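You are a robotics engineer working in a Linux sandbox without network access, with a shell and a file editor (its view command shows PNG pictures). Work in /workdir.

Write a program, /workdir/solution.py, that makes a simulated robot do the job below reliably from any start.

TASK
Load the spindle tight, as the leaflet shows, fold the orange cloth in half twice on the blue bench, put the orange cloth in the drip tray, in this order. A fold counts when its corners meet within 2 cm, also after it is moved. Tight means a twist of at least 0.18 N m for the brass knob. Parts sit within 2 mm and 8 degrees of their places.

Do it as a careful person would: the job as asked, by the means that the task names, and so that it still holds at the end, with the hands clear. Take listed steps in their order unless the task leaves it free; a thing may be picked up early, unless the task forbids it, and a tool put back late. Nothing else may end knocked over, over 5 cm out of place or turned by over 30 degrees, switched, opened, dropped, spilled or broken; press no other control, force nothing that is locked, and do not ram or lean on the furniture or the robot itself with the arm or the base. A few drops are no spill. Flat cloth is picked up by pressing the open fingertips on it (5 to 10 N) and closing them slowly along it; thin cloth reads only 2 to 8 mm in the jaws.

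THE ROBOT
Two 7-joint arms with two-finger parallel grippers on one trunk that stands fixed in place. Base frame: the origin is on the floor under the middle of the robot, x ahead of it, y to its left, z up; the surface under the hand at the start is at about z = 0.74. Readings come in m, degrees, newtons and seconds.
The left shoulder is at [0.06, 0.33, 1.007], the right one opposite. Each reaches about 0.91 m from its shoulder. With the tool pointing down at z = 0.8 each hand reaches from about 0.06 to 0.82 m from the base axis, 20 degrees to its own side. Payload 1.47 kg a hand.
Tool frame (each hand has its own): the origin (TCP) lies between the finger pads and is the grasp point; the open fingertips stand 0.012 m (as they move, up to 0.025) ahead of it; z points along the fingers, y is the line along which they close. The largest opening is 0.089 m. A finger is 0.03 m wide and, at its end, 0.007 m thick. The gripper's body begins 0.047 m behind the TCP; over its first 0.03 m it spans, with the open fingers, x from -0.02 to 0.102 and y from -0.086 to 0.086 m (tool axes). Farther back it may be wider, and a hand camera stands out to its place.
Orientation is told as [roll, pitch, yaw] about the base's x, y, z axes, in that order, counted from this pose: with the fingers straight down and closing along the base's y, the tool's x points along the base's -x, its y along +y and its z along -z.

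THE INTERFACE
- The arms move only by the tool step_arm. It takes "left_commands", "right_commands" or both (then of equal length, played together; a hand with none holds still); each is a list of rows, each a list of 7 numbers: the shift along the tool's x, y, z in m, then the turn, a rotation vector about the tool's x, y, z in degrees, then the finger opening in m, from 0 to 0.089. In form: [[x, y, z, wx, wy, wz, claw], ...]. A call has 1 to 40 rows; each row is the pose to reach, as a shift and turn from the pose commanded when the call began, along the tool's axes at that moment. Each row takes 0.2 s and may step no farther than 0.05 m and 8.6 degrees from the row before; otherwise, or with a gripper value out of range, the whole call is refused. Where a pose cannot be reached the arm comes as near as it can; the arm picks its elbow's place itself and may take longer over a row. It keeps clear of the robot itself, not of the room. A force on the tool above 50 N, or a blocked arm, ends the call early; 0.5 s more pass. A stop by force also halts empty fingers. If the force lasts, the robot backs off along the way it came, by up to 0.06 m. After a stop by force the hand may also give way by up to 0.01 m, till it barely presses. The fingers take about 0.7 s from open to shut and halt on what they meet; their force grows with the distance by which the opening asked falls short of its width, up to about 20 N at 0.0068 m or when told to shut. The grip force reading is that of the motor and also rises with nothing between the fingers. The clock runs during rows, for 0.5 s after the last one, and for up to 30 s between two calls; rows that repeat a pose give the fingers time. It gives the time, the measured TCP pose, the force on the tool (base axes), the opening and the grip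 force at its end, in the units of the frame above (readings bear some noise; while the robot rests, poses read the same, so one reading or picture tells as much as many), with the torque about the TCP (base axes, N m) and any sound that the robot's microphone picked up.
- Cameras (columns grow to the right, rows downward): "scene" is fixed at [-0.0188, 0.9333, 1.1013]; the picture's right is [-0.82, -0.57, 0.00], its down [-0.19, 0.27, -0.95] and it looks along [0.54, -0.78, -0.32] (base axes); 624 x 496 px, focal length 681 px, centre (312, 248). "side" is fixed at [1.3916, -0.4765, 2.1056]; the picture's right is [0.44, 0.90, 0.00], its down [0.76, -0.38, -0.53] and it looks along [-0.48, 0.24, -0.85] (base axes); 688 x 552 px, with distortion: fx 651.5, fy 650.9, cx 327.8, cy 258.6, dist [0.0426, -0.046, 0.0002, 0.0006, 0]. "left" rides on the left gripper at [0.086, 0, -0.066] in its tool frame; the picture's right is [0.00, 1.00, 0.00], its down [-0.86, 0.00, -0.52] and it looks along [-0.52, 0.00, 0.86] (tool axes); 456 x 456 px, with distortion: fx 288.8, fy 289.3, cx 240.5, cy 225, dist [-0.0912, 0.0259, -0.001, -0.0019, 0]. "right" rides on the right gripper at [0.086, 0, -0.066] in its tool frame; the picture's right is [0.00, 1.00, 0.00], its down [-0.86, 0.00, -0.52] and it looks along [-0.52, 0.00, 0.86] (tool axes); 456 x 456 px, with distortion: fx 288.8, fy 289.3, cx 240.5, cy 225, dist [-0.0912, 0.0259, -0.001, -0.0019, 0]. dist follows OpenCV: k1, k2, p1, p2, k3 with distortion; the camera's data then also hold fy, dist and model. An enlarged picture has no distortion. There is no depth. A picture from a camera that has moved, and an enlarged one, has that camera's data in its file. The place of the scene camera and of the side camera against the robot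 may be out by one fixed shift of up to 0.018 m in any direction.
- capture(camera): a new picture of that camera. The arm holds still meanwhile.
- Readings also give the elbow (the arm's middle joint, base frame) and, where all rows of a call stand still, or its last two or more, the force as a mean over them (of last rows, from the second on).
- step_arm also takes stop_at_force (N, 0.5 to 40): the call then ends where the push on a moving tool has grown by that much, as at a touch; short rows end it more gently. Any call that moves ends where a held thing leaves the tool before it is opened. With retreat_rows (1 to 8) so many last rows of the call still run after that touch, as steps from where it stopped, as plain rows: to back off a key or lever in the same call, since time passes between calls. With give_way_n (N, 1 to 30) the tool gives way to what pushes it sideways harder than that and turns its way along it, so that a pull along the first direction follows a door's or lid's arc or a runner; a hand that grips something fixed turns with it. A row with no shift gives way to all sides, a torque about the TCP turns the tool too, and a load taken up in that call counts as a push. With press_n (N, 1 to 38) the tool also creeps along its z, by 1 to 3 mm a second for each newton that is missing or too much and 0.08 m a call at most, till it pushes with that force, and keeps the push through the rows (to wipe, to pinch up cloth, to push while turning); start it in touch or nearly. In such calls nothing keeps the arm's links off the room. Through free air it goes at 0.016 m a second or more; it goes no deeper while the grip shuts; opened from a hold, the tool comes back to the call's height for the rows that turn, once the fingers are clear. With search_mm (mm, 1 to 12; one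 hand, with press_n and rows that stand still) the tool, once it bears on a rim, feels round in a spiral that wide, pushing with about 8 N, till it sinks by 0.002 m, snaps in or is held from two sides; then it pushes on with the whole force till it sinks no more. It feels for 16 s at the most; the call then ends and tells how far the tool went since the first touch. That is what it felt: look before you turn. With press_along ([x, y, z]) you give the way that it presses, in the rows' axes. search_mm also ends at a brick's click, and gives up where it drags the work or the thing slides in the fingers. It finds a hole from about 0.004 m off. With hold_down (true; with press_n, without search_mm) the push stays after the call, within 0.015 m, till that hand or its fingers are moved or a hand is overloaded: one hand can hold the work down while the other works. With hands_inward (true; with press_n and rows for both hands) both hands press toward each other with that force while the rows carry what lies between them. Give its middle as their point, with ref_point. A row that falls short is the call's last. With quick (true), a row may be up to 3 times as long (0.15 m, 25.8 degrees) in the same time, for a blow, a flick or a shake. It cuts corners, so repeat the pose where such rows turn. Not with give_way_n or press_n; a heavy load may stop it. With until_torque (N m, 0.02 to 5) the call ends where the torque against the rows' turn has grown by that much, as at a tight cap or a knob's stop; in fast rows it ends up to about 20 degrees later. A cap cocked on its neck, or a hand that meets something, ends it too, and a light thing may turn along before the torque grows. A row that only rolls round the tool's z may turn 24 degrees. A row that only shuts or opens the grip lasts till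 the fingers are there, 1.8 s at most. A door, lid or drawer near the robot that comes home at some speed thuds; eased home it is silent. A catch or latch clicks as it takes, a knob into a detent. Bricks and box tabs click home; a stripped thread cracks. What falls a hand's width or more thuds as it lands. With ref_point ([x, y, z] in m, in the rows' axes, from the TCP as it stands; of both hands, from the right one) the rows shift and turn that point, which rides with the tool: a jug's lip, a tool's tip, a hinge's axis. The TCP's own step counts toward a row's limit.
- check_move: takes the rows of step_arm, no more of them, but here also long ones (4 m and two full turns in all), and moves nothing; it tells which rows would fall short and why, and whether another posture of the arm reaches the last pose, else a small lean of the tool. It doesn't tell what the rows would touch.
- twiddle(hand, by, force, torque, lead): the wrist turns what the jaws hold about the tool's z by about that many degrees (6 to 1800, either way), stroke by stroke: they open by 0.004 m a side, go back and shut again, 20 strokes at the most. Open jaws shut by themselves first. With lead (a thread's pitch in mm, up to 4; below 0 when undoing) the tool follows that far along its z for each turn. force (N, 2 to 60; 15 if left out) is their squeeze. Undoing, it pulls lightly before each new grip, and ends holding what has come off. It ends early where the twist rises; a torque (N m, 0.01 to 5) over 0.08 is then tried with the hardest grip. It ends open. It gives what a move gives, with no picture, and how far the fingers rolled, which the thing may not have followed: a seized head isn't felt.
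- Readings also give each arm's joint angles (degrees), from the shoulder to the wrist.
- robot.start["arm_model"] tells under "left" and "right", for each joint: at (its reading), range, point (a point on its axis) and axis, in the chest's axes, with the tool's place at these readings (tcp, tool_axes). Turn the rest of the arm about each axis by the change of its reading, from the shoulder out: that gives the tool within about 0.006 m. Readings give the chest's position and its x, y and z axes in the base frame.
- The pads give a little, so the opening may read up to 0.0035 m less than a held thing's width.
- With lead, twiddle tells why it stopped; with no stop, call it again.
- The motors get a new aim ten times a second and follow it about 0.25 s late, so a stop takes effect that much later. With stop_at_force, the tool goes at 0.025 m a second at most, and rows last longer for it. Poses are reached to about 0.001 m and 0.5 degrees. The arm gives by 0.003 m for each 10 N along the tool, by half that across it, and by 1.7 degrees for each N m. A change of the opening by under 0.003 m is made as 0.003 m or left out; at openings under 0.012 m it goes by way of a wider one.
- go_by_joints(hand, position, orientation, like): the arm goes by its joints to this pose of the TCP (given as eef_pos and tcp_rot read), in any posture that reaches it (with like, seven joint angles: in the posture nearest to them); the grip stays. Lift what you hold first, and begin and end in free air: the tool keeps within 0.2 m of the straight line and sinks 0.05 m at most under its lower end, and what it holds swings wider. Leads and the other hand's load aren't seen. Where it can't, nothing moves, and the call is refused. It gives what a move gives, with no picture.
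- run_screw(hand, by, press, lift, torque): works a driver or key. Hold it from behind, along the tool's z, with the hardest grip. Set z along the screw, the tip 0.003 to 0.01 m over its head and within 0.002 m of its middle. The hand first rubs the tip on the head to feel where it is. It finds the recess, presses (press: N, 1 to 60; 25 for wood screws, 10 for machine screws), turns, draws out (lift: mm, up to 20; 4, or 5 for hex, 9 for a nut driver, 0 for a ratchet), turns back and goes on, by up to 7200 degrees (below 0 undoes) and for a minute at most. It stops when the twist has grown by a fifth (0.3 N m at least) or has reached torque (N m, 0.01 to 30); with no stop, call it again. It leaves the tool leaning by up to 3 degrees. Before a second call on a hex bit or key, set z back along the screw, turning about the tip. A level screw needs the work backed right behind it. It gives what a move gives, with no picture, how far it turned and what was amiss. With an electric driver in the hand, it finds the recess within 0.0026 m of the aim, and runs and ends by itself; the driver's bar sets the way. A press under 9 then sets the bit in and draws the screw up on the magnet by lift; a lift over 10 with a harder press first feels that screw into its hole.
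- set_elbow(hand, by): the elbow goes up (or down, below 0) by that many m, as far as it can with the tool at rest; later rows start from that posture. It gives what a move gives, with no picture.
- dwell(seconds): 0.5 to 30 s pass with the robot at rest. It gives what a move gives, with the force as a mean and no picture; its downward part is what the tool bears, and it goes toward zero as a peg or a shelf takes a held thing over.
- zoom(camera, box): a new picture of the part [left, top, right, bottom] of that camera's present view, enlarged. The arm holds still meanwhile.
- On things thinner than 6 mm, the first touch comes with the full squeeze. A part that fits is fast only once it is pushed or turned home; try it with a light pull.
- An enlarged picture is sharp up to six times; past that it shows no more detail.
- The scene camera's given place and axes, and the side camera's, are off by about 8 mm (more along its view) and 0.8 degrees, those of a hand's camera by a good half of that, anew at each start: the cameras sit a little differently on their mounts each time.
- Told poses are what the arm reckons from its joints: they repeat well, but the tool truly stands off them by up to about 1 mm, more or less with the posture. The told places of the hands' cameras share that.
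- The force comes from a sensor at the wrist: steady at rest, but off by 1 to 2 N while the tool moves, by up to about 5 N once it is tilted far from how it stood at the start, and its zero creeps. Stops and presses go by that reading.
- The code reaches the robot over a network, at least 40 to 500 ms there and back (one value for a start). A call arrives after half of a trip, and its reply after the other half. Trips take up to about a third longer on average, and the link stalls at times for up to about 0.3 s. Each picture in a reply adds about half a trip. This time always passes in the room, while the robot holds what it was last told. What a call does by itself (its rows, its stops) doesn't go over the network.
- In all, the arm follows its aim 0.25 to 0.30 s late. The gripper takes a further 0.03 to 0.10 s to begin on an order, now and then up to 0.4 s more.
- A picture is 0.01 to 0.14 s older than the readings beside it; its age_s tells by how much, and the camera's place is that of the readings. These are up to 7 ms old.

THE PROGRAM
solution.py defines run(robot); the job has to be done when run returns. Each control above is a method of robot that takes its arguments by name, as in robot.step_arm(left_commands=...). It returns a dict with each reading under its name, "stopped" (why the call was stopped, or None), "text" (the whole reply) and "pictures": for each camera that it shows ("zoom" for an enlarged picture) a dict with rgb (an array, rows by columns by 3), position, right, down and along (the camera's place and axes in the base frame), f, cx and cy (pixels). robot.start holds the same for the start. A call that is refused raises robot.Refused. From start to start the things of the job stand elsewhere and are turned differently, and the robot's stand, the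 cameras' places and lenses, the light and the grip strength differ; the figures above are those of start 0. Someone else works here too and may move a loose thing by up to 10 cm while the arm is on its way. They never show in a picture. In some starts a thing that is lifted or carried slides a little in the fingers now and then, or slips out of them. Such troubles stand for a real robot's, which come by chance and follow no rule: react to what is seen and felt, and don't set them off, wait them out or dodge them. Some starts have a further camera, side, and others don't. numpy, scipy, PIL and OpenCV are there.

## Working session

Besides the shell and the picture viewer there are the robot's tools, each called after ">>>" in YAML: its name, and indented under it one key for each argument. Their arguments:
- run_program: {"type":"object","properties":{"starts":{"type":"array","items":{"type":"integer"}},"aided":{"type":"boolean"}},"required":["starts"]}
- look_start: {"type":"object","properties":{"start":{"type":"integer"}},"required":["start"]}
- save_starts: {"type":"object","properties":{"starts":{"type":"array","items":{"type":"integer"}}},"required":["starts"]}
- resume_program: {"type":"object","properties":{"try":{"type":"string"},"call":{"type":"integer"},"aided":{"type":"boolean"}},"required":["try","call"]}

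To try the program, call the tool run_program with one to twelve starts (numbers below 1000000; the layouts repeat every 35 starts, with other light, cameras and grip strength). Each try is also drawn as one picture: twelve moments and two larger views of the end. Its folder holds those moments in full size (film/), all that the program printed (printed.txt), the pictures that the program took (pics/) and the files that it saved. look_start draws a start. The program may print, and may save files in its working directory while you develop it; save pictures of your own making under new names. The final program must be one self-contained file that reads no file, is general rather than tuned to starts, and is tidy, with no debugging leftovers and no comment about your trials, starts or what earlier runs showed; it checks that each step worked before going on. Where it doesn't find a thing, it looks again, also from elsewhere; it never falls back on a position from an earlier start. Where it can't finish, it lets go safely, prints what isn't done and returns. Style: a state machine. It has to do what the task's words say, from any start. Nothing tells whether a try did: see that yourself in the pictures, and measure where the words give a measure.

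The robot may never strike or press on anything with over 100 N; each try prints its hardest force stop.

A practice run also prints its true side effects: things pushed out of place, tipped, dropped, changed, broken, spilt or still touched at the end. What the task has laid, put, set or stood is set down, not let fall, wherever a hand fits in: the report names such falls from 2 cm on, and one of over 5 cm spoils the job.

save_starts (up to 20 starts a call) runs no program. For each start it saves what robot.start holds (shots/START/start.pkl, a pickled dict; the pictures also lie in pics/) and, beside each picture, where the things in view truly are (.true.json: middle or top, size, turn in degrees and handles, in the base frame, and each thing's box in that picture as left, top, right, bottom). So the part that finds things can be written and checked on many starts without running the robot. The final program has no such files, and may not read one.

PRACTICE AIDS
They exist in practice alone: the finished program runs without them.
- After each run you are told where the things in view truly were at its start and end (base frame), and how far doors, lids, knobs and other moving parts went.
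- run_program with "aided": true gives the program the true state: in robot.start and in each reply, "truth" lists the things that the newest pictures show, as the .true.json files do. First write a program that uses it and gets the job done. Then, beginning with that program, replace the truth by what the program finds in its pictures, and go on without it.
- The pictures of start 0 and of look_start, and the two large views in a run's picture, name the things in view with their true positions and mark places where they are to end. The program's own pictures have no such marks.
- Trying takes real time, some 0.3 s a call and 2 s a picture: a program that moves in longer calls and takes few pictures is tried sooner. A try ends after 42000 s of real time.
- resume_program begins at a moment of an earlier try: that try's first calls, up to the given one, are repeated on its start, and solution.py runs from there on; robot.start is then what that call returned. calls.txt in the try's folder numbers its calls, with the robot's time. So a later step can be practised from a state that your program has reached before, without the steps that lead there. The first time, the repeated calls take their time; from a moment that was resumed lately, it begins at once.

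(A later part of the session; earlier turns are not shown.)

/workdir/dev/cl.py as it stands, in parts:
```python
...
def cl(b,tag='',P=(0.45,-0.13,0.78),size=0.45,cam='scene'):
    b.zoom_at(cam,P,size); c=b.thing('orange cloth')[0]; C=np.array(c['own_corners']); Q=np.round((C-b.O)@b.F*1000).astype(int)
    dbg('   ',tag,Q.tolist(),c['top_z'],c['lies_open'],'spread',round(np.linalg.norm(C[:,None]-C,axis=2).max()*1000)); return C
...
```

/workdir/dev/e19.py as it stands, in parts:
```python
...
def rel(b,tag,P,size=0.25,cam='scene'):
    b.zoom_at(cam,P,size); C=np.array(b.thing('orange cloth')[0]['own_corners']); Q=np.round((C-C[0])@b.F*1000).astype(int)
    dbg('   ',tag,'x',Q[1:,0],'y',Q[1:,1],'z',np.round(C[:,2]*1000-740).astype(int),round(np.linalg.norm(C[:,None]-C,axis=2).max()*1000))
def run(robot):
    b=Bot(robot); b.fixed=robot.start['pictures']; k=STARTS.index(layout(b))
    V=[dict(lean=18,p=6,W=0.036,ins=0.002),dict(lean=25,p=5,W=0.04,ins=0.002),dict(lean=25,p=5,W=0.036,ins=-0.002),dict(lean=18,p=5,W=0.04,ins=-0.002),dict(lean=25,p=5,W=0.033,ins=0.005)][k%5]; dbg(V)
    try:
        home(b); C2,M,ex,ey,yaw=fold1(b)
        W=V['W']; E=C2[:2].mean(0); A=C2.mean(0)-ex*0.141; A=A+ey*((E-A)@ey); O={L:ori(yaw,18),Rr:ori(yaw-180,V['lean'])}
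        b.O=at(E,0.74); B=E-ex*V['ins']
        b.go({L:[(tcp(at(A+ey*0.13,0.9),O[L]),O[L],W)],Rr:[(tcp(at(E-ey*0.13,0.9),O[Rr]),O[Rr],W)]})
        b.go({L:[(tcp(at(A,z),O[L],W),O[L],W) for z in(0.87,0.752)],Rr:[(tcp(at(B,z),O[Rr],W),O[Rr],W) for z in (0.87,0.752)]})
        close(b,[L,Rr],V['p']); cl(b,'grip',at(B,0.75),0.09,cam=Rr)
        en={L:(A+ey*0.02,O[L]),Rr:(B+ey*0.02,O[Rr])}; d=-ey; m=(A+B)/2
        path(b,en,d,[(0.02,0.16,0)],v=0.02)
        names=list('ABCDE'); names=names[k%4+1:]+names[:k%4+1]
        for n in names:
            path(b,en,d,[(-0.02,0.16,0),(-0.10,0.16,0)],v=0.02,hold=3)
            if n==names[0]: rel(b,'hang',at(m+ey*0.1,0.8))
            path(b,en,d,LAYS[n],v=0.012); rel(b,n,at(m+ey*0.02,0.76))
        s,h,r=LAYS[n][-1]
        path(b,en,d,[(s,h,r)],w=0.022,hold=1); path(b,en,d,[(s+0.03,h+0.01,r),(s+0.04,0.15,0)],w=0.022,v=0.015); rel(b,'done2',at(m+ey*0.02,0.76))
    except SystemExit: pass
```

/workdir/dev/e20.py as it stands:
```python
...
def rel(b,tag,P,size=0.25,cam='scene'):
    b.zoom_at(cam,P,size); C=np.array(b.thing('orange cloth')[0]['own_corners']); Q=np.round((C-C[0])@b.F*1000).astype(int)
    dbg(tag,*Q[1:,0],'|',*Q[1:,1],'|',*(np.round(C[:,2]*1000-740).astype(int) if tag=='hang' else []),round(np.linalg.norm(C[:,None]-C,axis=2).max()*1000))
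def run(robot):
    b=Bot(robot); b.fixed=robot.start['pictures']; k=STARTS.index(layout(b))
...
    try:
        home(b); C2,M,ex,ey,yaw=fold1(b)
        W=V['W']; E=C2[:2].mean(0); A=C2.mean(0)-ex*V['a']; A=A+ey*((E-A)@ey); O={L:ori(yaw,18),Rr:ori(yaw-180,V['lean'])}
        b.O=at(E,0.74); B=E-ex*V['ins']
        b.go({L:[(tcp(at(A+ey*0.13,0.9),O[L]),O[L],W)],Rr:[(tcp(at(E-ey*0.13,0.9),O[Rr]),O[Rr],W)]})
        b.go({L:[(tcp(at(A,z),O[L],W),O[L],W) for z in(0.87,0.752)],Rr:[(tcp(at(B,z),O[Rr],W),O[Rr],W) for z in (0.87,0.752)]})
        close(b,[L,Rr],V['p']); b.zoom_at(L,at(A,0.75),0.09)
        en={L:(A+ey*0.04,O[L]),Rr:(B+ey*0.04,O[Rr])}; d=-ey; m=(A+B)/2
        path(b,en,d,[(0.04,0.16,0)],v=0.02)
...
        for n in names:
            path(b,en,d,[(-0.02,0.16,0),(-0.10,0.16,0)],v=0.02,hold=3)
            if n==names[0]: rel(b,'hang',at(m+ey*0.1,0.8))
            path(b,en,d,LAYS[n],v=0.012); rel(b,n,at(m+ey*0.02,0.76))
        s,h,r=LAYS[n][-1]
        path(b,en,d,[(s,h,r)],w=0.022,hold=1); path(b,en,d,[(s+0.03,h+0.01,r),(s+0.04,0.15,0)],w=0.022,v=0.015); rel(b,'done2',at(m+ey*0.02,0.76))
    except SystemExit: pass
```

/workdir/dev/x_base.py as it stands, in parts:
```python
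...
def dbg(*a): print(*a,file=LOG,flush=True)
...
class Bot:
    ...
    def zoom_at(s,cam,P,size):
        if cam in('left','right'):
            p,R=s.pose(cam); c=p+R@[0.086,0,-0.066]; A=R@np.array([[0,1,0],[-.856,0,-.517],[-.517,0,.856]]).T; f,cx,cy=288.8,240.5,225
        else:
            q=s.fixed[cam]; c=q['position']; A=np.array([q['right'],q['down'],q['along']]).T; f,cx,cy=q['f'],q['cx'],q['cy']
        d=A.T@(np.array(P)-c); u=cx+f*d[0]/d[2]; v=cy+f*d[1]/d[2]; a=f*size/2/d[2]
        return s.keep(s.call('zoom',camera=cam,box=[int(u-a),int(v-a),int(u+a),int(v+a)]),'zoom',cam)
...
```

>>> run_program:
  starts: [0,1,3,4,6,8,9,17,19,25]
  aided: true

```text
start 0: the program ran to its end; ended at 92 s after 37 calls; force stops 0; side effects: none; picture: runs/024_start0/film.png
truly, at the start (base frame, m): dipping spindle middle [0.558, 0.13, 0.795], turned -176.0 degrees; white spacer middle [0.641, 0.12, 0.747], turned -160.0 degrees; large stator middle [0.415, 0.253, 0.75], turned 59.0 degrees; white spacer middle [0.626, 0.206, 0.747], turned 55.0 degrees; medium stator middle [0.47, 0.134, 0.748], turned 82.0 degrees; white spacer middle [0.566, 0.404, 0.747], turned -103.0 degrees; small stator middle [0.426, 0.331, 0.747], turned -12.0 degrees; brass knob middle [0.355, 0.401, 0.751], turned -77.0 degrees; orange cloth middle [0.455, -0.135, 0.741], its own corners [[0.314, 0.017, 0.741], [0.299, -0.271, 0.741], [0.596, -0.287, 0.741], [0.608, -0.003, 0.741]], 100% lying open; blue bench top [0.6, -0.1, 0.74], turned -90.0 degrees; drip tray top [0.495, -0.453, 0.744], turned -82.0 degrees; leaflet middle [0.816, 0.261, 0.873], turned -89.0 degrees; drip tray middle [0.495, -0.453, 0.75], turned -82.0 degrees
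truly, at the end (base frame, m): dipping spindle middle [0.558, 0.13, 0.795], turned -176.0 degrees; white spacer middle [0.641, 0.12, 0.747], turned -160.0 degrees; large stator middle [0.415, 0.253, 0.75], turned 59.0 degrees; white spacer middle [0.626, 0.206, 0.747], turned 55.0 degrees; medium stator middle [0.47, 0.134, 0.748], turned 82.0 degrees; white spacer middle [0.566, 0.404, 0.747], turned -103.0 degrees; small stator middle [0.426, 0.331, 0.747], turned -12.0 degrees; brass knob middle [0.355, 0.401, 0.751], turned -77.0 degrees; orange cloth middle [0.469, -0.115, 0.744], its own corners [[0.544, -0.047, 0.744], [0.542, -0.049, 0.742], [0.542, -0.06, 0.741], [0.543, -0.05, 0.746]], 26% lying open; blue bench top [0.6, -0.1, 0.74], turned -90.0 degrees; drip tray top [0.495, -0.453, 0.744], turned -82.0 degrees; drip tray middle [0.495, -0.453, 0.75], turned -82.0 degrees

start 1: the program ran to its end; ended at 113 s after 37 calls; force stops 0; side effects: none; picture: runs/024_start1/film.png
truly, at the start (base frame, m): dipping spindle middle [0.522, 0.353, 0.795], turned 2.0 degrees; white spacer middle [0.336, 0.17, 0.747], turned -94.0 degrees; large stator middle [0.546, 0.117, 0.75], turned 91.0 degrees; white spacer middle [0.568, 0.232, 0.747], turned -135.0 degrees; medium stator middle [0.338, 0.302, 0.748], turned 107.0 degrees; white spacer middle [0.568, 0.186, 0.747], turned 140.0 degrees; small stator middle [0.482, 0.198, 0.747], turned -11.0 degrees; brass knob middle [0.38, 0.07, 0.751], turned -130.0 degrees; orange cloth middle [0.428, -0.146, 0.741], its own corners [[0.296, 0.014, 0.741], [0.265, -0.273, 0.741], [0.561, -0.305, 0.741], [0.588, -0.023, 0.741]], 100% lying open; blue bench top [0.55, -0.1, 0.74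], turned -90.0 degrees; drip tray top [0.444, -0.431, 0.744], turned -88.0 degrees; drip tray middle [0.444, -0.431, 0.75], turned -88.0 degrees
truly, at the end (base frame, m): dipping spindle middle [0.522, 0.353, 0.795], turned 2.0 degrees; white spacer middle [0.336, 0.17, 0.747], turned -94.0 degrees; large stator middle [0.546, 0.117, 0.75], turned 91.0 degrees; white spacer middle [0.568, 0.232, 0.747], turned -135.0 degrees; medium stator middle [0.338, 0.302, 0.748], turned 107.0 degrees; white spacer middle [0.568, 0.186, 0.747], turned 140.0 degrees; small stator middle [0.482, 0.198, 0.747], turned -11.0 degrees; brass knob middle [0.38, 0.07, 0.751], turned -130.0 degrees; orange cloth middle [0.454, -0.131, 0.744], its own corners [[0.531, -0.063, 0.741], [0.532, -0.071, 0.741], [0.531, -0.09, 0.741], [0.531, -0.068, 0.744]], 27% lying open; blue bench top [0.55, -0.1, 0.74], turned -90.0 degrees; drip tray top [0.444, -0.431, 0.744], turned -88.0 degrees; drip tray middle [0.444, -0.431, 0.75], turned -88.0 degrees

start 3: the program ran to its end; ended at 84 s after 37 calls; force stops 0; side effects: none; picture: runs/024_start3/film.png
truly, at the start (base frame, m): dipping spindle middle [0.623, 0.326, 0.795], turned 17.0 degrees; white spacer middle [0.523, 0.258, 0.747], turned 48.0 degrees; large stator middle [0.515, 0.104, 0.75], turned -142.0 degrees; white spacer middle [0.349, 0.195, 0.747], turned 46.0 degrees; medium stator middle [0.409, 0.251, 0.748], turned 1.0 degrees; white spacer middle [0.414, 0.085, 0.747], turned 76.0 degrees; small stator middle [0.57, 0.214, 0.747], turned 6.0 degrees; brass knob middle [0.467, 0.399, 0.751], turned 154.0 degrees; orange cloth middle [0.488, -0.132, 0.741], its own corners [[0.328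, 0.0, 0.741], [0.351, -0.287, 0.741], [0.648, -0.264, 0.741], [0.622, 0.018, 0.741]], 100% lying open; blue bench top [0.6, -0.1, 0.74], turned -90.0 degrees; drip tray top [0.526, -0.445, 0.744], turned -99.0 degrees; leaflet middle [0.791, 0.192, 0.873], turned -90.0 degrees; drip tray middle [0.526, -0.445, 0.75], turned -99.0 degrees
truly, at the end (base frame, m): dipping spindle middle [0.623, 0.326, 0.795], turned 17.0 degrees; white spacer middle [0.523, 0.258, 0.747], turned 48.0 degrees; large stator middle [0.515, 0.104, 0.75], turned -142.0 degrees; white spacer middle [0.349, 0.195, 0.747], turned 46.0 degrees; medium stator middle [0.409, 0.251, 0.748], turned 1.0 degrees; white spacer middle [0.414, 0.085, 0.747], turned 76.0 degrees; small stator middle [0.57, 0.214, 0.747], turned 6.0 degrees; brass knob middle [0.467, 0.399, 0.751], turned 154.0 degrees; orange cloth middle [0.47, -0.124, 0.744], its own corners [[0.531, -0.042, 0.743], [0.532, -0.048, 0.742], [0.534, -0.063, 0.741], [0.533, -0.047, 0.745]], 27% lying open; blue bench top [0.6, -0.1, 0.74], turned -90.0 degrees; drip tray top [0.526, -0.445, 0.744], turned -99.0 degrees; drip tray middle [0.526, -0.445, 0.75], turned -99.0 degrees

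start 4: the program ran to its end; ended at 112 s after 37 calls; force stops 0; side effects: none; picture: runs/024_start4/film.png
truly, at the start (base frame, m): dipping spindle middle [0.346, 0.17, 0.795], turned 110.0 degrees; white spacer middle [0.237, 0.098, 0.747], turned -141.0 degrees; large stator middle [0.476, 0.113, 0.75], turned -16.0 degrees; white spacer middle [0.404, 0.028, 0.747], turned -97.0 degrees; medium stator middle [0.463, 0.275, 0.748], turned -55.0 degrees; white spacer middle [0.546, 0.055, 0.747], turned -29.0 degrees; small stator middle [0.283, 0.263, 0.747], turned -148.0 degrees; brass knob middle [0.47, 0.214, 0.751], turned 57.0 degrees; orange cloth middle [0.379, -0.179, 0.741], its own corners [[0.224, -0.042, 0.741], [0.237, -0.33, 0.741], [0.535, -0.317, 0.741], [0.518, -0.033, 0.741]], 100% lying open; blue bench top [0.55, -0.15, 0.74], turned -90.0 degrees; drip tray top [0.429, -0.536, 0.744], turned -71.0 degrees; leaflet middle [0.738, 0.141, 0.873], turned -87.0 degrees; drip tray middle [0.429, -0.536, 0.75], turned -71.0 degrees
truly, at the end (base frame, m): dipping spindle middle [0.346, 0.17, 0.795], turned 110.0 degrees; white spacer middle [0.237, 0.098, 0.747], turned -141.0 degrees; large stator middle [0.476, 0.113, 0.75], turned -16.0 degrees; white spacer middle [0.404, 0.028, 0.747], turned -97.0 degrees; medium stator middle [0.463, 0.275, 0.748], turned -55.0 degrees; white spacer middle [0.546, 0.055, 0.747], turned -29.0 degrees; small stator middle [0.283, 0.263, 0.747], turned -148.0 degrees; brass knob middle [0.47, 0.214, 0.751], turned 57.0 degrees; orange cloth middle [0.41, -0.168, 0.744], its own corners [[0.477, -0.092, 0.744], [0.477, -0.095, 0.742], [0.479, -0.105, 0.741], [0.476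, -0.097, 0.746]], 27% lying open; blue bench top [0.55, -0.15, 0.74], turned -90.0 degrees; drip tray top [0.429, -0.536, 0.744], turned -71.0 degrees; drip tray middle [0.429, -0.536, 0.75], turned -71.0 degrees

start 6: the program ran to its end; ended at 95 s after 37 calls; force stops 0; side effects: none; picture: runs/024_start6/film.png
truly, at the start (base frame, m): dipping spindle middle [0.567, 0.241, 0.795], turned -108.0 degrees; white spacer middle [0.503, 0.314, 0.747], turned -100.0 degrees; large stator middle [0.381, 0.223, 0.75], turned 113.0 degrees; white spacer middle [0.552, 0.124, 0.747], turned 135.0 degrees; medium stator middle [0.253, 0.236, 0.748], turned 24.0 degrees; white spacer middle [0.386, 0.381, 0.747], turned 119.0 degrees; small stator middle [0.315, 0.12, 0.747], turned -103.0 degrees; brass knob middle [0.239, 0.103, 0.751], turned -131.0 degrees; orange cloth middle [0.42, -0.07, 0.741], its own corners [[0.285, 0.087, 0.741], [0.259, -0.2, 0.741], [0.555, -0.228, 0.741], [0.578, 0.056, 0.741]], 100% lying open; blue bench top [0.55, -0.05, 0.74], turned -90.0 degrees; drip tray top [0.507, -0.365, 0.744], turned -86.0 degrees; drip tray middle [0.507, -0.365, 0.75], turned -86.0 degrees; leaflet middle [0.754, 0.255, 0.873], turned -97.0 degrees
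truly, at the end (base frame, m): dipping spindle middle [0.567, 0.241, 0.795], turned -108.0 degrees; white spacer middle [0.503, 0.314, 0.747], turned -100.0 degrees; large stator middle [0.381, 0.223, 0.75], turned 113.0 degrees; white spacer middle [0.552, 0.124, 0.747], turned 135.0 degrees; medium stator middle [0.253, 0.236, 0.748], turned 24.0 degrees; white spacer middle [0.386, 0.381, 0.747], turned 119.0 degrees; small stator middle [0.315, 0.12, 0.747], turned -103.0 degrees; brass knob middle [0.239, 0.103, 0.751], turned -131.0 degrees; orange cloth middle [0.448, -0.054, 0.744], its own corners [[0.523, 0.014, 0.742], [0.521, 0.009, 0.741], [0.525, -0.002, 0.741], [0.522, 0.012, 0.745]], 26% lying open; blue bench top [0.55, -0.05, 0.74], turned -90.0 degrees; drip tray top [0.507, -0.365, 0.744], turned -86.0 degrees; drip tray middle [0.507, -0.365, 0.75], turned -86.0 degrees

start 8: the program ran to its end; ended at 96 s after 37 calls; force stops 0; side effects: none; picture: runs/024_start8/film.png
truly, at the start (base frame, m): dipping spindle middle [0.332, 0.375, 0.795], turned 40.0 degrees; white spacer middle [0.312, 0.056, 0.747], turned 179.0 degrees; large stator middle [0.479, 0.334, 0.75], turned 15.0 degrees; white spacer middle [0.423, 0.069, 0.747], turned -41.0 degrees; medium stator middle [0.641, 0.197, 0.748], turned -47.0 degrees; white spacer middle [0.544, 0.111, 0.747], turned -31.0 degrees; small stator middle [0.48, 0.135, 0.747], turned 135.0 degrees; brass knob middle [0.33, 0.218, 0.751], turned 125.0 degrees; orange cloth middle [0.509, -0.127, 0.741], its own corners [[0.345, 0.0, 0.741], [0.377, -0.287, 0.741], [0.673, -0.254, 0.741], [0.638, 0.028, 0.741]], 100% lying open; blue bench top [0.6, -0.1, 0.74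], turned -90.0 degrees; drip tray top [0.459, -0.42, 0.744], turned -95.0 degrees; leaflet middle [0.814, 0.193, 0.873], turned -94.0 degrees
truly, at the end (base frame, m): dipping spindle middle [0.332, 0.375, 0.795], turned 40.0 degrees; white spacer middle [0.312, 0.056, 0.747], turned 179.0 degrees; large stator middle [0.479, 0.334, 0.75], turned 15.0 degrees; white spacer middle [0.423, 0.069, 0.747], turned -41.0 degrees; medium stator middle [0.641, 0.197, 0.748], turned -47.0 degrees; white spacer middle [0.544, 0.111, 0.747], turned -31.0 degrees; small stator middle [0.48, 0.135, 0.747], turned 135.0 degrees; brass knob middle [0.33, 0.218, 0.751], turned 125.0 degrees; orange cloth middle [0.467, -0.109, 0.746], its own corners [[0.529, -0.025, 0.741], [0.522, -0.035, 0.741], [0.525, -0.047, 0.741], [0.529, -0.03, 0.745]], 26% lying open; blue bench top [0.6, -0.1, 0.74], turned -90.0 degrees; drip tray top [0.459, -0.42, 0.744], turned -95.0 degrees; drip tray middle [0.459, -0.42, 0.75], turned -95.0 degrees

start 9: the program ran to its end; ended at 101 s after 37 calls; force stops 0; side effects: none; picture: runs/024_start9/film.png
truly, at the start (base frame, m): dipping spindle middle [0.57, 0.218, 0.795], turned 51.0 degrees; white spacer middle [0.45, 0.308, 0.747], turned -107.0 degrees; large stator middle [0.606, 0.063, 0.75], turned 178.0 degrees; white spacer middle [0.272, 0.135, 0.747], turned 5.0 degrees; medium stator middle [0.525, 0.111, 0.748], turned -61.0 degrees; white spacer middle [0.394, 0.151, 0.747], turned -33.0 degrees; small stator middle [0.293, 0.409, 0.747], turned -172.0 degrees; brass knob middle [0.436, 0.223, 0.751], turned -91.0 degrees; orange cloth middle [0.445, -0.127, 0.741], its own corners [[0.322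, 0.04, 0.741], [0.275, -0.245, 0.741], [0.568, -0.294, 0.741], [0.612, -0.014, 0.741]], 100% lying open; blue bench top [0.55, -0.1, 0.74], turned -90.0 degrees; drip tray top [0.415, -0.487, 0.744], turned -55.0 degrees; leaflet middle [0.756, 0.149, 0.873], turned -93.0 degrees; drip tray middle [0.415, -0.487, 0.75], turned -55.0 degrees
truly, at the end (base frame, m): dipping spindle middle [0.57, 0.218, 0.795], turned 51.0 degrees; white spacer middle [0.45, 0.308, 0.747], turned -107.0 degrees; large stator middle [0.606, 0.063, 0.75], turned 178.0 degrees; white spacer middle [0.272, 0.135, 0.747], turned 5.0 degrees; medium stator middle [0.525, 0.111, 0.748], turned -61.0 degrees; white spacer middle [0.394, 0.151, 0.747], turned -33.0 degrees; small stator middle [0.293, 0.409, 0.747], turned -172.0 degrees; brass knob middle [0.436, 0.223, 0.751], turned -91.0 degrees; orange cloth middle [0.467, -0.119, 0.744], its own corners [[0.547, -0.058, 0.742], [0.547, -0.062, 0.741], [0.546, -0.075, 0.741], [0.545, -0.062, 0.745]], 26% lying open; blue bench top [0.55, -0.1, 0.74], turned -90.0 degrees; drip tray top [0.415, -0.487, 0.744], turned -55.0 degrees; drip tray middle [0.415, -0.487, 0.75], turned -55.0 degrees; leaflet middle [0.756, 0.149, 0.873], turned -93.0 degrees

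start 17: the program ran to its end; ended at 111 s after 37 calls; force stops 0; side effects: none; picture: runs/024_start17/film.png
truly, at the start (base frame, m): dipping spindle middle [0.519, 0.294, 0.795], turned -88.0 degrees; white spacer middle [0.462, 0.075, 0.747], turned -61.0 degrees; large stator middle [0.433, 0.187, 0.75], turned 111.0 degrees; white spacer middle [0.454, 0.119, 0.747], turned -148.0 degrees; medium stator middle [0.579, 0.168, 0.748], turned 136.0 degrees; white spacer middle [0.569, 0.079, 0.747], turned 19.0 degrees; small stator middle [0.368, 0.433, 0.747], turned -110.0 degrees; brass knob middle [0.64, 0.361, 0.751], turned 78.0 degrees; orange cloth middle [0.551, -0.1, 0.741], its own corners [[0.393, 0.034, 0.741], [0.412, -0.254, 0.741], [0.709, -0.235, 0.741], [0.688, 0.048, 0.741]], 100% lying open; blue bench top [0.65, -0.1, 0.74], turned -90.0 degrees; drip tray top [0.479, -0.386, 0.744], turned -85.0 degrees; drip tray middle [0.479, -0.386, 0.75], turned -85.0 degrees
truly, at the end (base frame, m): dipping spindle middle [0.519, 0.294, 0.795], turned -88.0 degrees; white spacer middle [0.462, 0.075, 0.747], turned -61.0 degrees; large stator middle [0.433, 0.187, 0.75], turned 111.0 degrees; white spacer middle [0.454, 0.119, 0.747], turned -148.0 degrees; medium stator middle [0.579, 0.168, 0.748], turned 136.0 degrees; white spacer middle [0.569, 0.079, 0.747], turned 19.0 degrees; small stator middle [0.368, 0.433, 0.747], turned -110.0 degrees; brass knob middle [0.64, 0.361, 0.751], turned 78.0 degrees; orange cloth middle [0.472, -0.103, 0.744], its own corners [[0.537, -0.023, 0.741], [0.536, -0.03, 0.741], [0.538, -0.043, 0.741], [0.538, -0.031, 0.746]], 27% lying open; blue bench top [0.65, -0.1,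 0.74], turned -90.0 degrees; drip tray top [0.479, -0.386, 0.744], turned -85.0 degrees; drip tray middle [0.479, -0.386, 0.75], turned -85.0 degrees; leaflet middle [0.841, 0.126, 0.873], turned -83.0 degrees

start 19: the program ran to its end; ended at 109 s after 37 calls; force stops 0; side effects: none; picture: runs/024_start19/film.png
truly, at the start (base frame, m): dipping spindle middle [0.552, 0.344, 0.795], turned -31.0 degrees; white spacer middle [0.428, 0.45, 0.747], turned -173.0 degrees; large stator middle [0.554, 0.221, 0.75], turned 4.0 degrees; white spacer middle [0.427, 0.33, 0.747], turned 79.0 degrees; medium stator middle [0.512, 0.14, 0.748], turned 178.0 degrees; white spacer middle [0.399, 0.29, 0.747], turned 179.0 degrees; small stator middle [0.394, 0.194, 0.747], turned -18.0 degrees; brass knob middle [0.39, 0.139, 0.751], turned 68.0 degrees; orange cloth middle [0.556, -0.073, 0.741], its own corners [[0.41, 0.074, 0.741], [0.405, -0.215, 0.741], [0.703, -0.22, 0.741], [0.704, 0.064, 0.741]], 100% lying open; blue bench top [0.65, -0.05, 0.74], turned -90.0 degrees; drip tray top [0.507, -0.403, 0.744], turned -87.0 degrees
truly, at the end (base frame, m): dipping spindle middle [0.552, 0.344, 0.795], turned -31.0 degrees; white spacer middle [0.428, 0.45, 0.747], turned -173.0 degrees; large stator middle [0.554, 0.221, 0.75], turned 4.0 degrees; white spacer middle [0.427, 0.33, 0.747], turned 79.0 degrees; medium stator middle [0.512, 0.14, 0.748], turned 178.0 degrees; white spacer middle [0.399, 0.29, 0.747], turned 179.0 degrees; small stator middle [0.394, 0.194, 0.747], turned -18.0 degrees; brass knob middle [0.39, 0.139, 0.751], turned 68.0 degrees; orange cloth middle [0.484, -0.058, 0.744], its own corners [[0.557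, 0.013, 0.745], [0.554, 0.01, 0.743], [0.553, 0.0, 0.741], [0.556, 0.009, 0.746]], 27% lying open; blue bench top [0.65, -0.05, 0.74], turned -90.0 degrees; drip tray top [0.507, -0.403, 0.744], turned -87.0 degrees; drip tray middle [0.507, -0.403, 0.75], turned -87.0 degrees

start 25: the program ran to its end; ended at 99 s after 37 calls; force stops 0; side effects: none; picture: runs/024_start25/film.png
truly, at the start (base frame, m): dipping spindle middle [0.316, 0.334, 0.795], turned 141.0 degrees; white spacer middle [0.283, 0.144, 0.747], turned -84.0 degrees; large stator middle [0.577, 0.213, 0.75], turned 83.0 degrees; white spacer middle [0.454, 0.249, 0.747], turned -151.0 degrees; medium stator middle [0.541, 0.134, 0.748], turned 93.0 degrees; white spacer middle [0.341, 0.084, 0.747], turned 148.0 degrees; small stator middle [0.521, 0.395, 0.747], turned 19.0 degrees; brass knob middle [0.258, 0.248, 0.751], turned -110.0 degrees; orange cloth middle [0.416, -0.115, 0.741], its own corners [[0.303, 0.059, 0.741], [0.239, -0.222, 0.741], [0.529, -0.289, 0.741], [0.589, -0.012, 0.741]], 100% lying open; blue bench top [0.55, -0.1, 0.74], turned -90.0 degrees; drip tray top [0.498, -0.488, 0.744], turned -116.0 degrees; leaflet middle [0.753, 0.234, 0.873], turned -91.0 degrees
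truly, at the end (base frame, m): dipping spindle middle [0.316, 0.334, 0.795], turned 141.0 degrees; white spacer middle [0.283, 0.144, 0.747], turned -84.0 degrees; large stator middle [0.577, 0.213, 0.75], turned 83.0 degrees; white spacer middle [0.454, 0.249, 0.747], turned -151.0 degrees; medium stator middle [0.541, 0.134, 0.748], turned 93.0 degrees; white spacer middle [0.341, 0.084, 0.747], turned 148.0 degrees; small stator middle [0.521, 0.395, 0.747], turned 19.0 degrees; brass knob middle [0.258, 0.248, 0.751], turned -110.0 degrees; orange cloth middle [0.445, -0.099, 0.745], its own corners [[0.53, -0.038, 0.742], [0.521, -0.048, 0.741], [0.519, -0.061, 0.741], [0.528, -0.037, 0.743]], 27% lying open; blue bench top [0.55, -0.1, 0.74], turned -90.0 degrees; drip tray top [0.498, -0.488, 0.744], turned -116.0 degrees; drip tray middle [0.498, -0.488, 0.75], turned -116.0 degrees
```

```bash
cd /workdir; ./rep 024 1,-1 260 3 | sed 's/  */ /g'
```

```text
# 0 {lean:18,p:6,W:0.036,ins:0.002}
w [(0.0041,20.1),(0.0055,13.8)]
grip [[-1,135,1],[3,-135,1],[6,-133,2],[-1,129,3]] 269
hang x [ 0 -3 1] y [ -9 -15 3] z [19 18 22 29] 20
B x [-6 -3 0] y [ -3 -13 -3] z [4 2 1 6] 14
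C x [-3 -2 0] y [ -6 -15 -3] z [3 2 1 6] 15
D x [-2 -2 -4] y [-2 -9 -2] z [4 3 1 6] 10
E x [-1 -2 -1] y [-2 -9 -3] z [4 3 1 6] 10
A x [-2 -1 -1] y [ -3 -13 -3] z [4 2 1 6] 13
done2 x [-2 -1 -1] y [ -2 -13 -3] z [4 2 1 6] 13
# 1 {lean:25,p:5,W:0.04,ins:0.002}
w [(0.0048,4.8),(0.0052,19.4)]
grip [[1,132,1],[3,-134,1],[4,-133,3],[0,126,3]] 267
hang x [-2 -3 1] y [ -7 -10 6] z [19 18 22 30] 19
C x [-5 -4 -1] y [ -3 -13 -4] z [4 2 1 6] 13
D x [-1 1 -3] y [ -3 -15 -3] z [3 1 1 5] 15
E x [-1 -1 -1] y [ -3 -15 -3] z [2 1 1 5] 15
A x [2 3 1] y [-11 -28 -6] z [1 1 1 4] 28
B x [1 3 1] y [ -8 -27 -5] z [1 1 1 4] 27
done2 x [2 3 1] y [ -8 -27 -5] z [1 1 1 4] 27
# 3 {lean:25,p:5,W:0.036,ins:-0.002}
w [(0.004,17.1),(0.0052,17.5)]
grip [[0,133,1],[1,-135,1],[3,-136,3],[1,126,2]] 269
hang x [-2 -3 3] y [ -9 -13 4] z [19 18 22 32] 20
D x [-7 -5 -1] y [ -2 -12 -5] z [4 2 1 6] 13
E x [-5 -5 2] y [ -3 -13 -5] z [4 3 1 6] 14
A x [-3 -3 1] y [ -3 -15 -4] z [4 3 1 6] 15
B x [-2 -2 2] y [ -3 -14 -2] z [4 3 1 6] 14
C x [0 1 1] y [ -6 -21 -5] z [3 2 1 5] 21
done2 x [1 2 2] y [ -6 -21 -5] z [3 2 1 5] 21
# 4 {lean:18,p:5,W:0.04,ins:-0.002}
w [(0.0043,5.8),(0.0056,18.1)]
grip [[0,133,1],[1,-136,1],[4,-135,2],[0,127,3]] 269
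hang x [0 0 1] y [ -8 -12 11] z [21 21 25 32] 24
E x [-5 -3 2] y [ -4 -11 -7] z [3 2 1 6] 12
A x [-2 1 0] y [ -3 -13 -5] z [4 2 1 6] 13
B x [-1 1 1] y [ -3 -13 -3] z [4 2 1 6] 13
C x [0 1 0] y [ -4 -14 -3] z [4 2 1 6] 14
D x [ 0 2 -1] y [ -3 -12 -4] z [4 2 1 6] 13
done2 x [ 0 2 -1] y [ -3 -13 -5] z [4 2 1 6] 13
# 6 {lean:25,p:5,W:0.033,ins:0.005}
w [(0.0036,15.9),(0.0053,19.3)]
grip [[0,134,1],[3,-134,1],[4,-134,3],[0,129,3]] 268
hang x [ 0 2 -1] y [ -7 -14 3] z [20 19 24 28] 18
B x [-6 -2 -2] y [ -5 -14 -2] z [4 2 1 6] 15
C x [-2 1 -2] y [ -4 -13 -3] z [3 1 1 6] 13
D x [-1 1 -3] y [ -4 -12 -2] z [3 2 1 6] 12
E x [-2 0 -3] y [ -3 -11 -2] z [3 2 1 6] 11
A x [-2 3 -2] y [ -5 -16 -3] z [2 1 1 5] 16
done2 x [-1 4 -1] y [ -5 -16 -2] z [2 1 1 5] 16
# 8 {lean:18,p:6,W:0.036,ins:0.002}
w [(0.0016,27.9),(0.0052,28.2)]
grip [[1,134,1],[5,-133,1],[6,-132,2],[-1,128,3]] 267
hang x [-2 -3 -3] y [-16 -18 3] z [19 19 21 28] 22
C x [-12 -9 -3] y [-10 -23 -3] z [2 1 1 4] 25
D x [-9 -5 -3] y [ -5 -20 -5] z [3 1 1 5] 20
E x [-7 -5 -1] y [ -9 -24 -4] z [1 1 1 4] 24
A x [-7 -4 -1] y [ -9 -24 -5] z [1 1 1 4] 24
B x [-8 -6 -1] y [ -9 -21 -5] z [1 1 1 5] 22
done2 x [-8 -6 -1] y [ -9 -21 -5] z [1 1 1 5] 22
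# 9 {lean:25,p:5,W:0.04,ins:0.002}
w [(0.0052,7.1),(0.0052,19.9)]
grip [[2,132,1],[-2,-135,1],[0,-134,2],[2,126,3]] 268
hang x [-1 -4 1] y [-11 -15 5] z [19 18 20 29] 23
D x [-7 -6 -2] y [-2 -9 -4] z [4 3 1 6] 11
E x [-5 -4 0] y [ -3 -13 -5] z [4 3 1 6] 14
A x [-4 -5 -1] y [ -4 -11 -3] z [4 3 1 6] 13
B x [-5 -4 0] y [ -3 -15 -2] z [4 2 1 6] 16
C x [ 1 2 -2] y [ -4 -17 -2] z [2 1 1 5] 17
done2 x [ 1 2 -1] y [ -4 -17 -4] z [2 1 1 5] 17
# 17 {lean:25,p:5,W:0.036,ins:-0.002}
w [(0.0036,22.1),(0.0048,27.3)]
grip [[1,134,1],[-1,-135,1],[0,-134,2],[2,127,3]] 268
hang x [-1 -4 4] y [ -8 -13 10] z [19 19 24 32] 25
E x [-7 -2 2] y [ -4 -19 -7] z [3 1 1 5] 19
A x [-5 -2 2] y [ -6 -20 -6] z [2 1 1 5] 20
B x [-6 -7 1] y [ -4 -15 -1] z [4 2 1 5] 16
C x [-1 2 3] y [ -7 -22 -9] z [1 1 1 6] 22
D x [0 1 3] y [ -6 -19 -8] z [1 1 1 6] 19
done2 x [-1 0 1] y [ -7 -20 -8] z [1 1 1 6] 20
# 19 {lean:18,p:5,W:0.04,ins:-0.002}
w [(0.0037,27.7),(0.0053,22.5)]
grip [[2,134,1],[0,-134,1],[1,-133,2],[1,127,3]] 267
hang x [-1 -4 1] y [ -7 -13 5] z [19 19 23 30] 20
B x [-6 -3 -1] y [ -3 -14 -3] z [4 2 1 6] 15
C x [-3 -3 1] y [ -4 -16 -5] z [4 3 1 6] 17
D x [-3 -3 -2] y [ -3 -14 -5] z [5 3 1 6] 15
E x [-3 -3 0] y [ -3 -14 -5] z [4 3 1 6] 15
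A x [-3 -4 0] y [ -2 -13 -4] z [5 3 1 6] 14
done2 x [-3 -4 -1] y [ -3 -13 -4] z [5 3 1 6] 14
# 25 {lean:25,p:5,W:0.033,ins:0.005}
w [(0.0021,25.1),(0.0057,18.2)]
grip [[0,135,1],[4,-134,1],[5,-132,2],[-2,129,3]] 268
hang x [-8 -7 -4] y [-15 -18 0] z [21 19 27 31] 20
C x [-13 -3 -1] y [-16 -37 -3] z [1 1 1 3] 37
D x [-14 -8 -2] y [ -7 -22 -4] z [2 1 1 4] 24
E x [-8 -4 -1] y [-13 -29 -4] z [2 1 1 4] 29
A x [-9 -5 -1] y [ -9 -26 -4] z [2 1 1 4] 26
B x [-6 -5 -2] y [-12 -25 1] z [2 1 1 3] 26
done2 x [-6 -5 -2] y [-12 -25 1] z [2 1 1 3] 26
```

View /workdir/v.png

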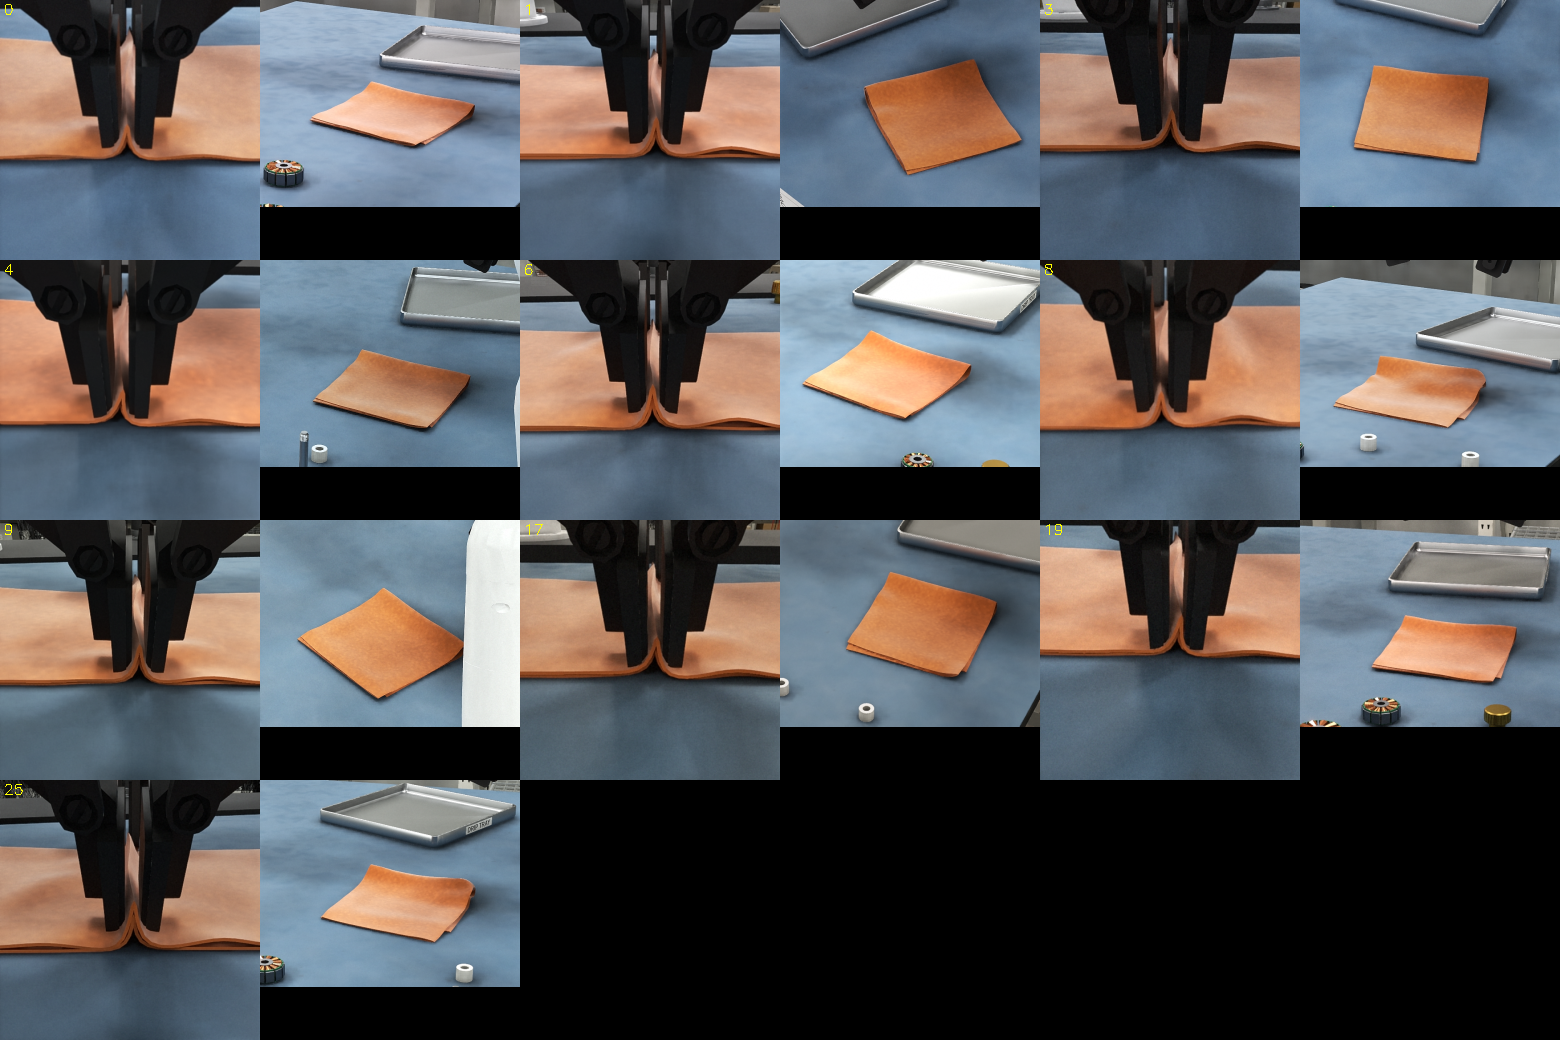

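```bash
cd /workdir; python3 - <<'E'
s=open('dev/e19.py').read()
a=s.index("STARTS="); b=s.index("def rel")
s='''STARTS=[1,8,17,25,30,31,33,34]
S0=[(-0.08,0.135,0),(-0.026,0.12,0),(0.034,0.06,0)]
LAYS={'D':S0+[(0.075,0.015,0)],
      'F':S0+[(0.075,0.015,0),(0.105,0.015,0)],
      'G':S0+[(0.06,0.035,0),(0.10,0.03,0),(0.11,0.015,0)],
      'H':S0[:2]+[(0.034,0.06,20),(0.075,0.02,38),(0.09,0.014,38)],
      'I':S0+[(0.075,0.015,0),(0.09,0.007,0)],
      'J':[(-0.08,0.135,0),(-0.026,0.115,0),(0.11,0.015,0)]}
'''+s[b:]
a=s.index("    V=[dict"); b=s.index("    try:")
s=s[:a]+"    V=dict(lean=18,p=5,W=0.04,ins=0.0,a=[0.145,0.149][k%2]); dbg(V)\n"+s[b:]
s=s.replace("ex*0.141","ex*V['a']").replace("ey*0.02,O","ey*0.04,O").replace("(0.02,0.16,0)","(0.04,0.16,0)").replace("names=list('ABCDE'); names=names[k%4+1:]+names[:k%4+1]","names=list(LAYS); names=names[k%6:]+names[:k%6]")
s=s.replace("cl(b,'grip',at(B,0.75),0.09,cam=Rr)","b.zoom_at(L,at(A,0.75),0.09)")
s=s.replace("""dbg('   ',tag,'x',Q[1:,0],'y',Q[1:,1],'z',np.round(C[:,2]*1000-740).astype(int),round""","""dbg(tag,*Q[1:,0],'|',*Q[1:,1],'|',*(np.round(C[:,2]*1000-740).astype(int) if tag=='hang' else []),round""")
open('dev/e20.py','w').write(s)
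E
./mk cl lay e20
```

```text
(no output)
```

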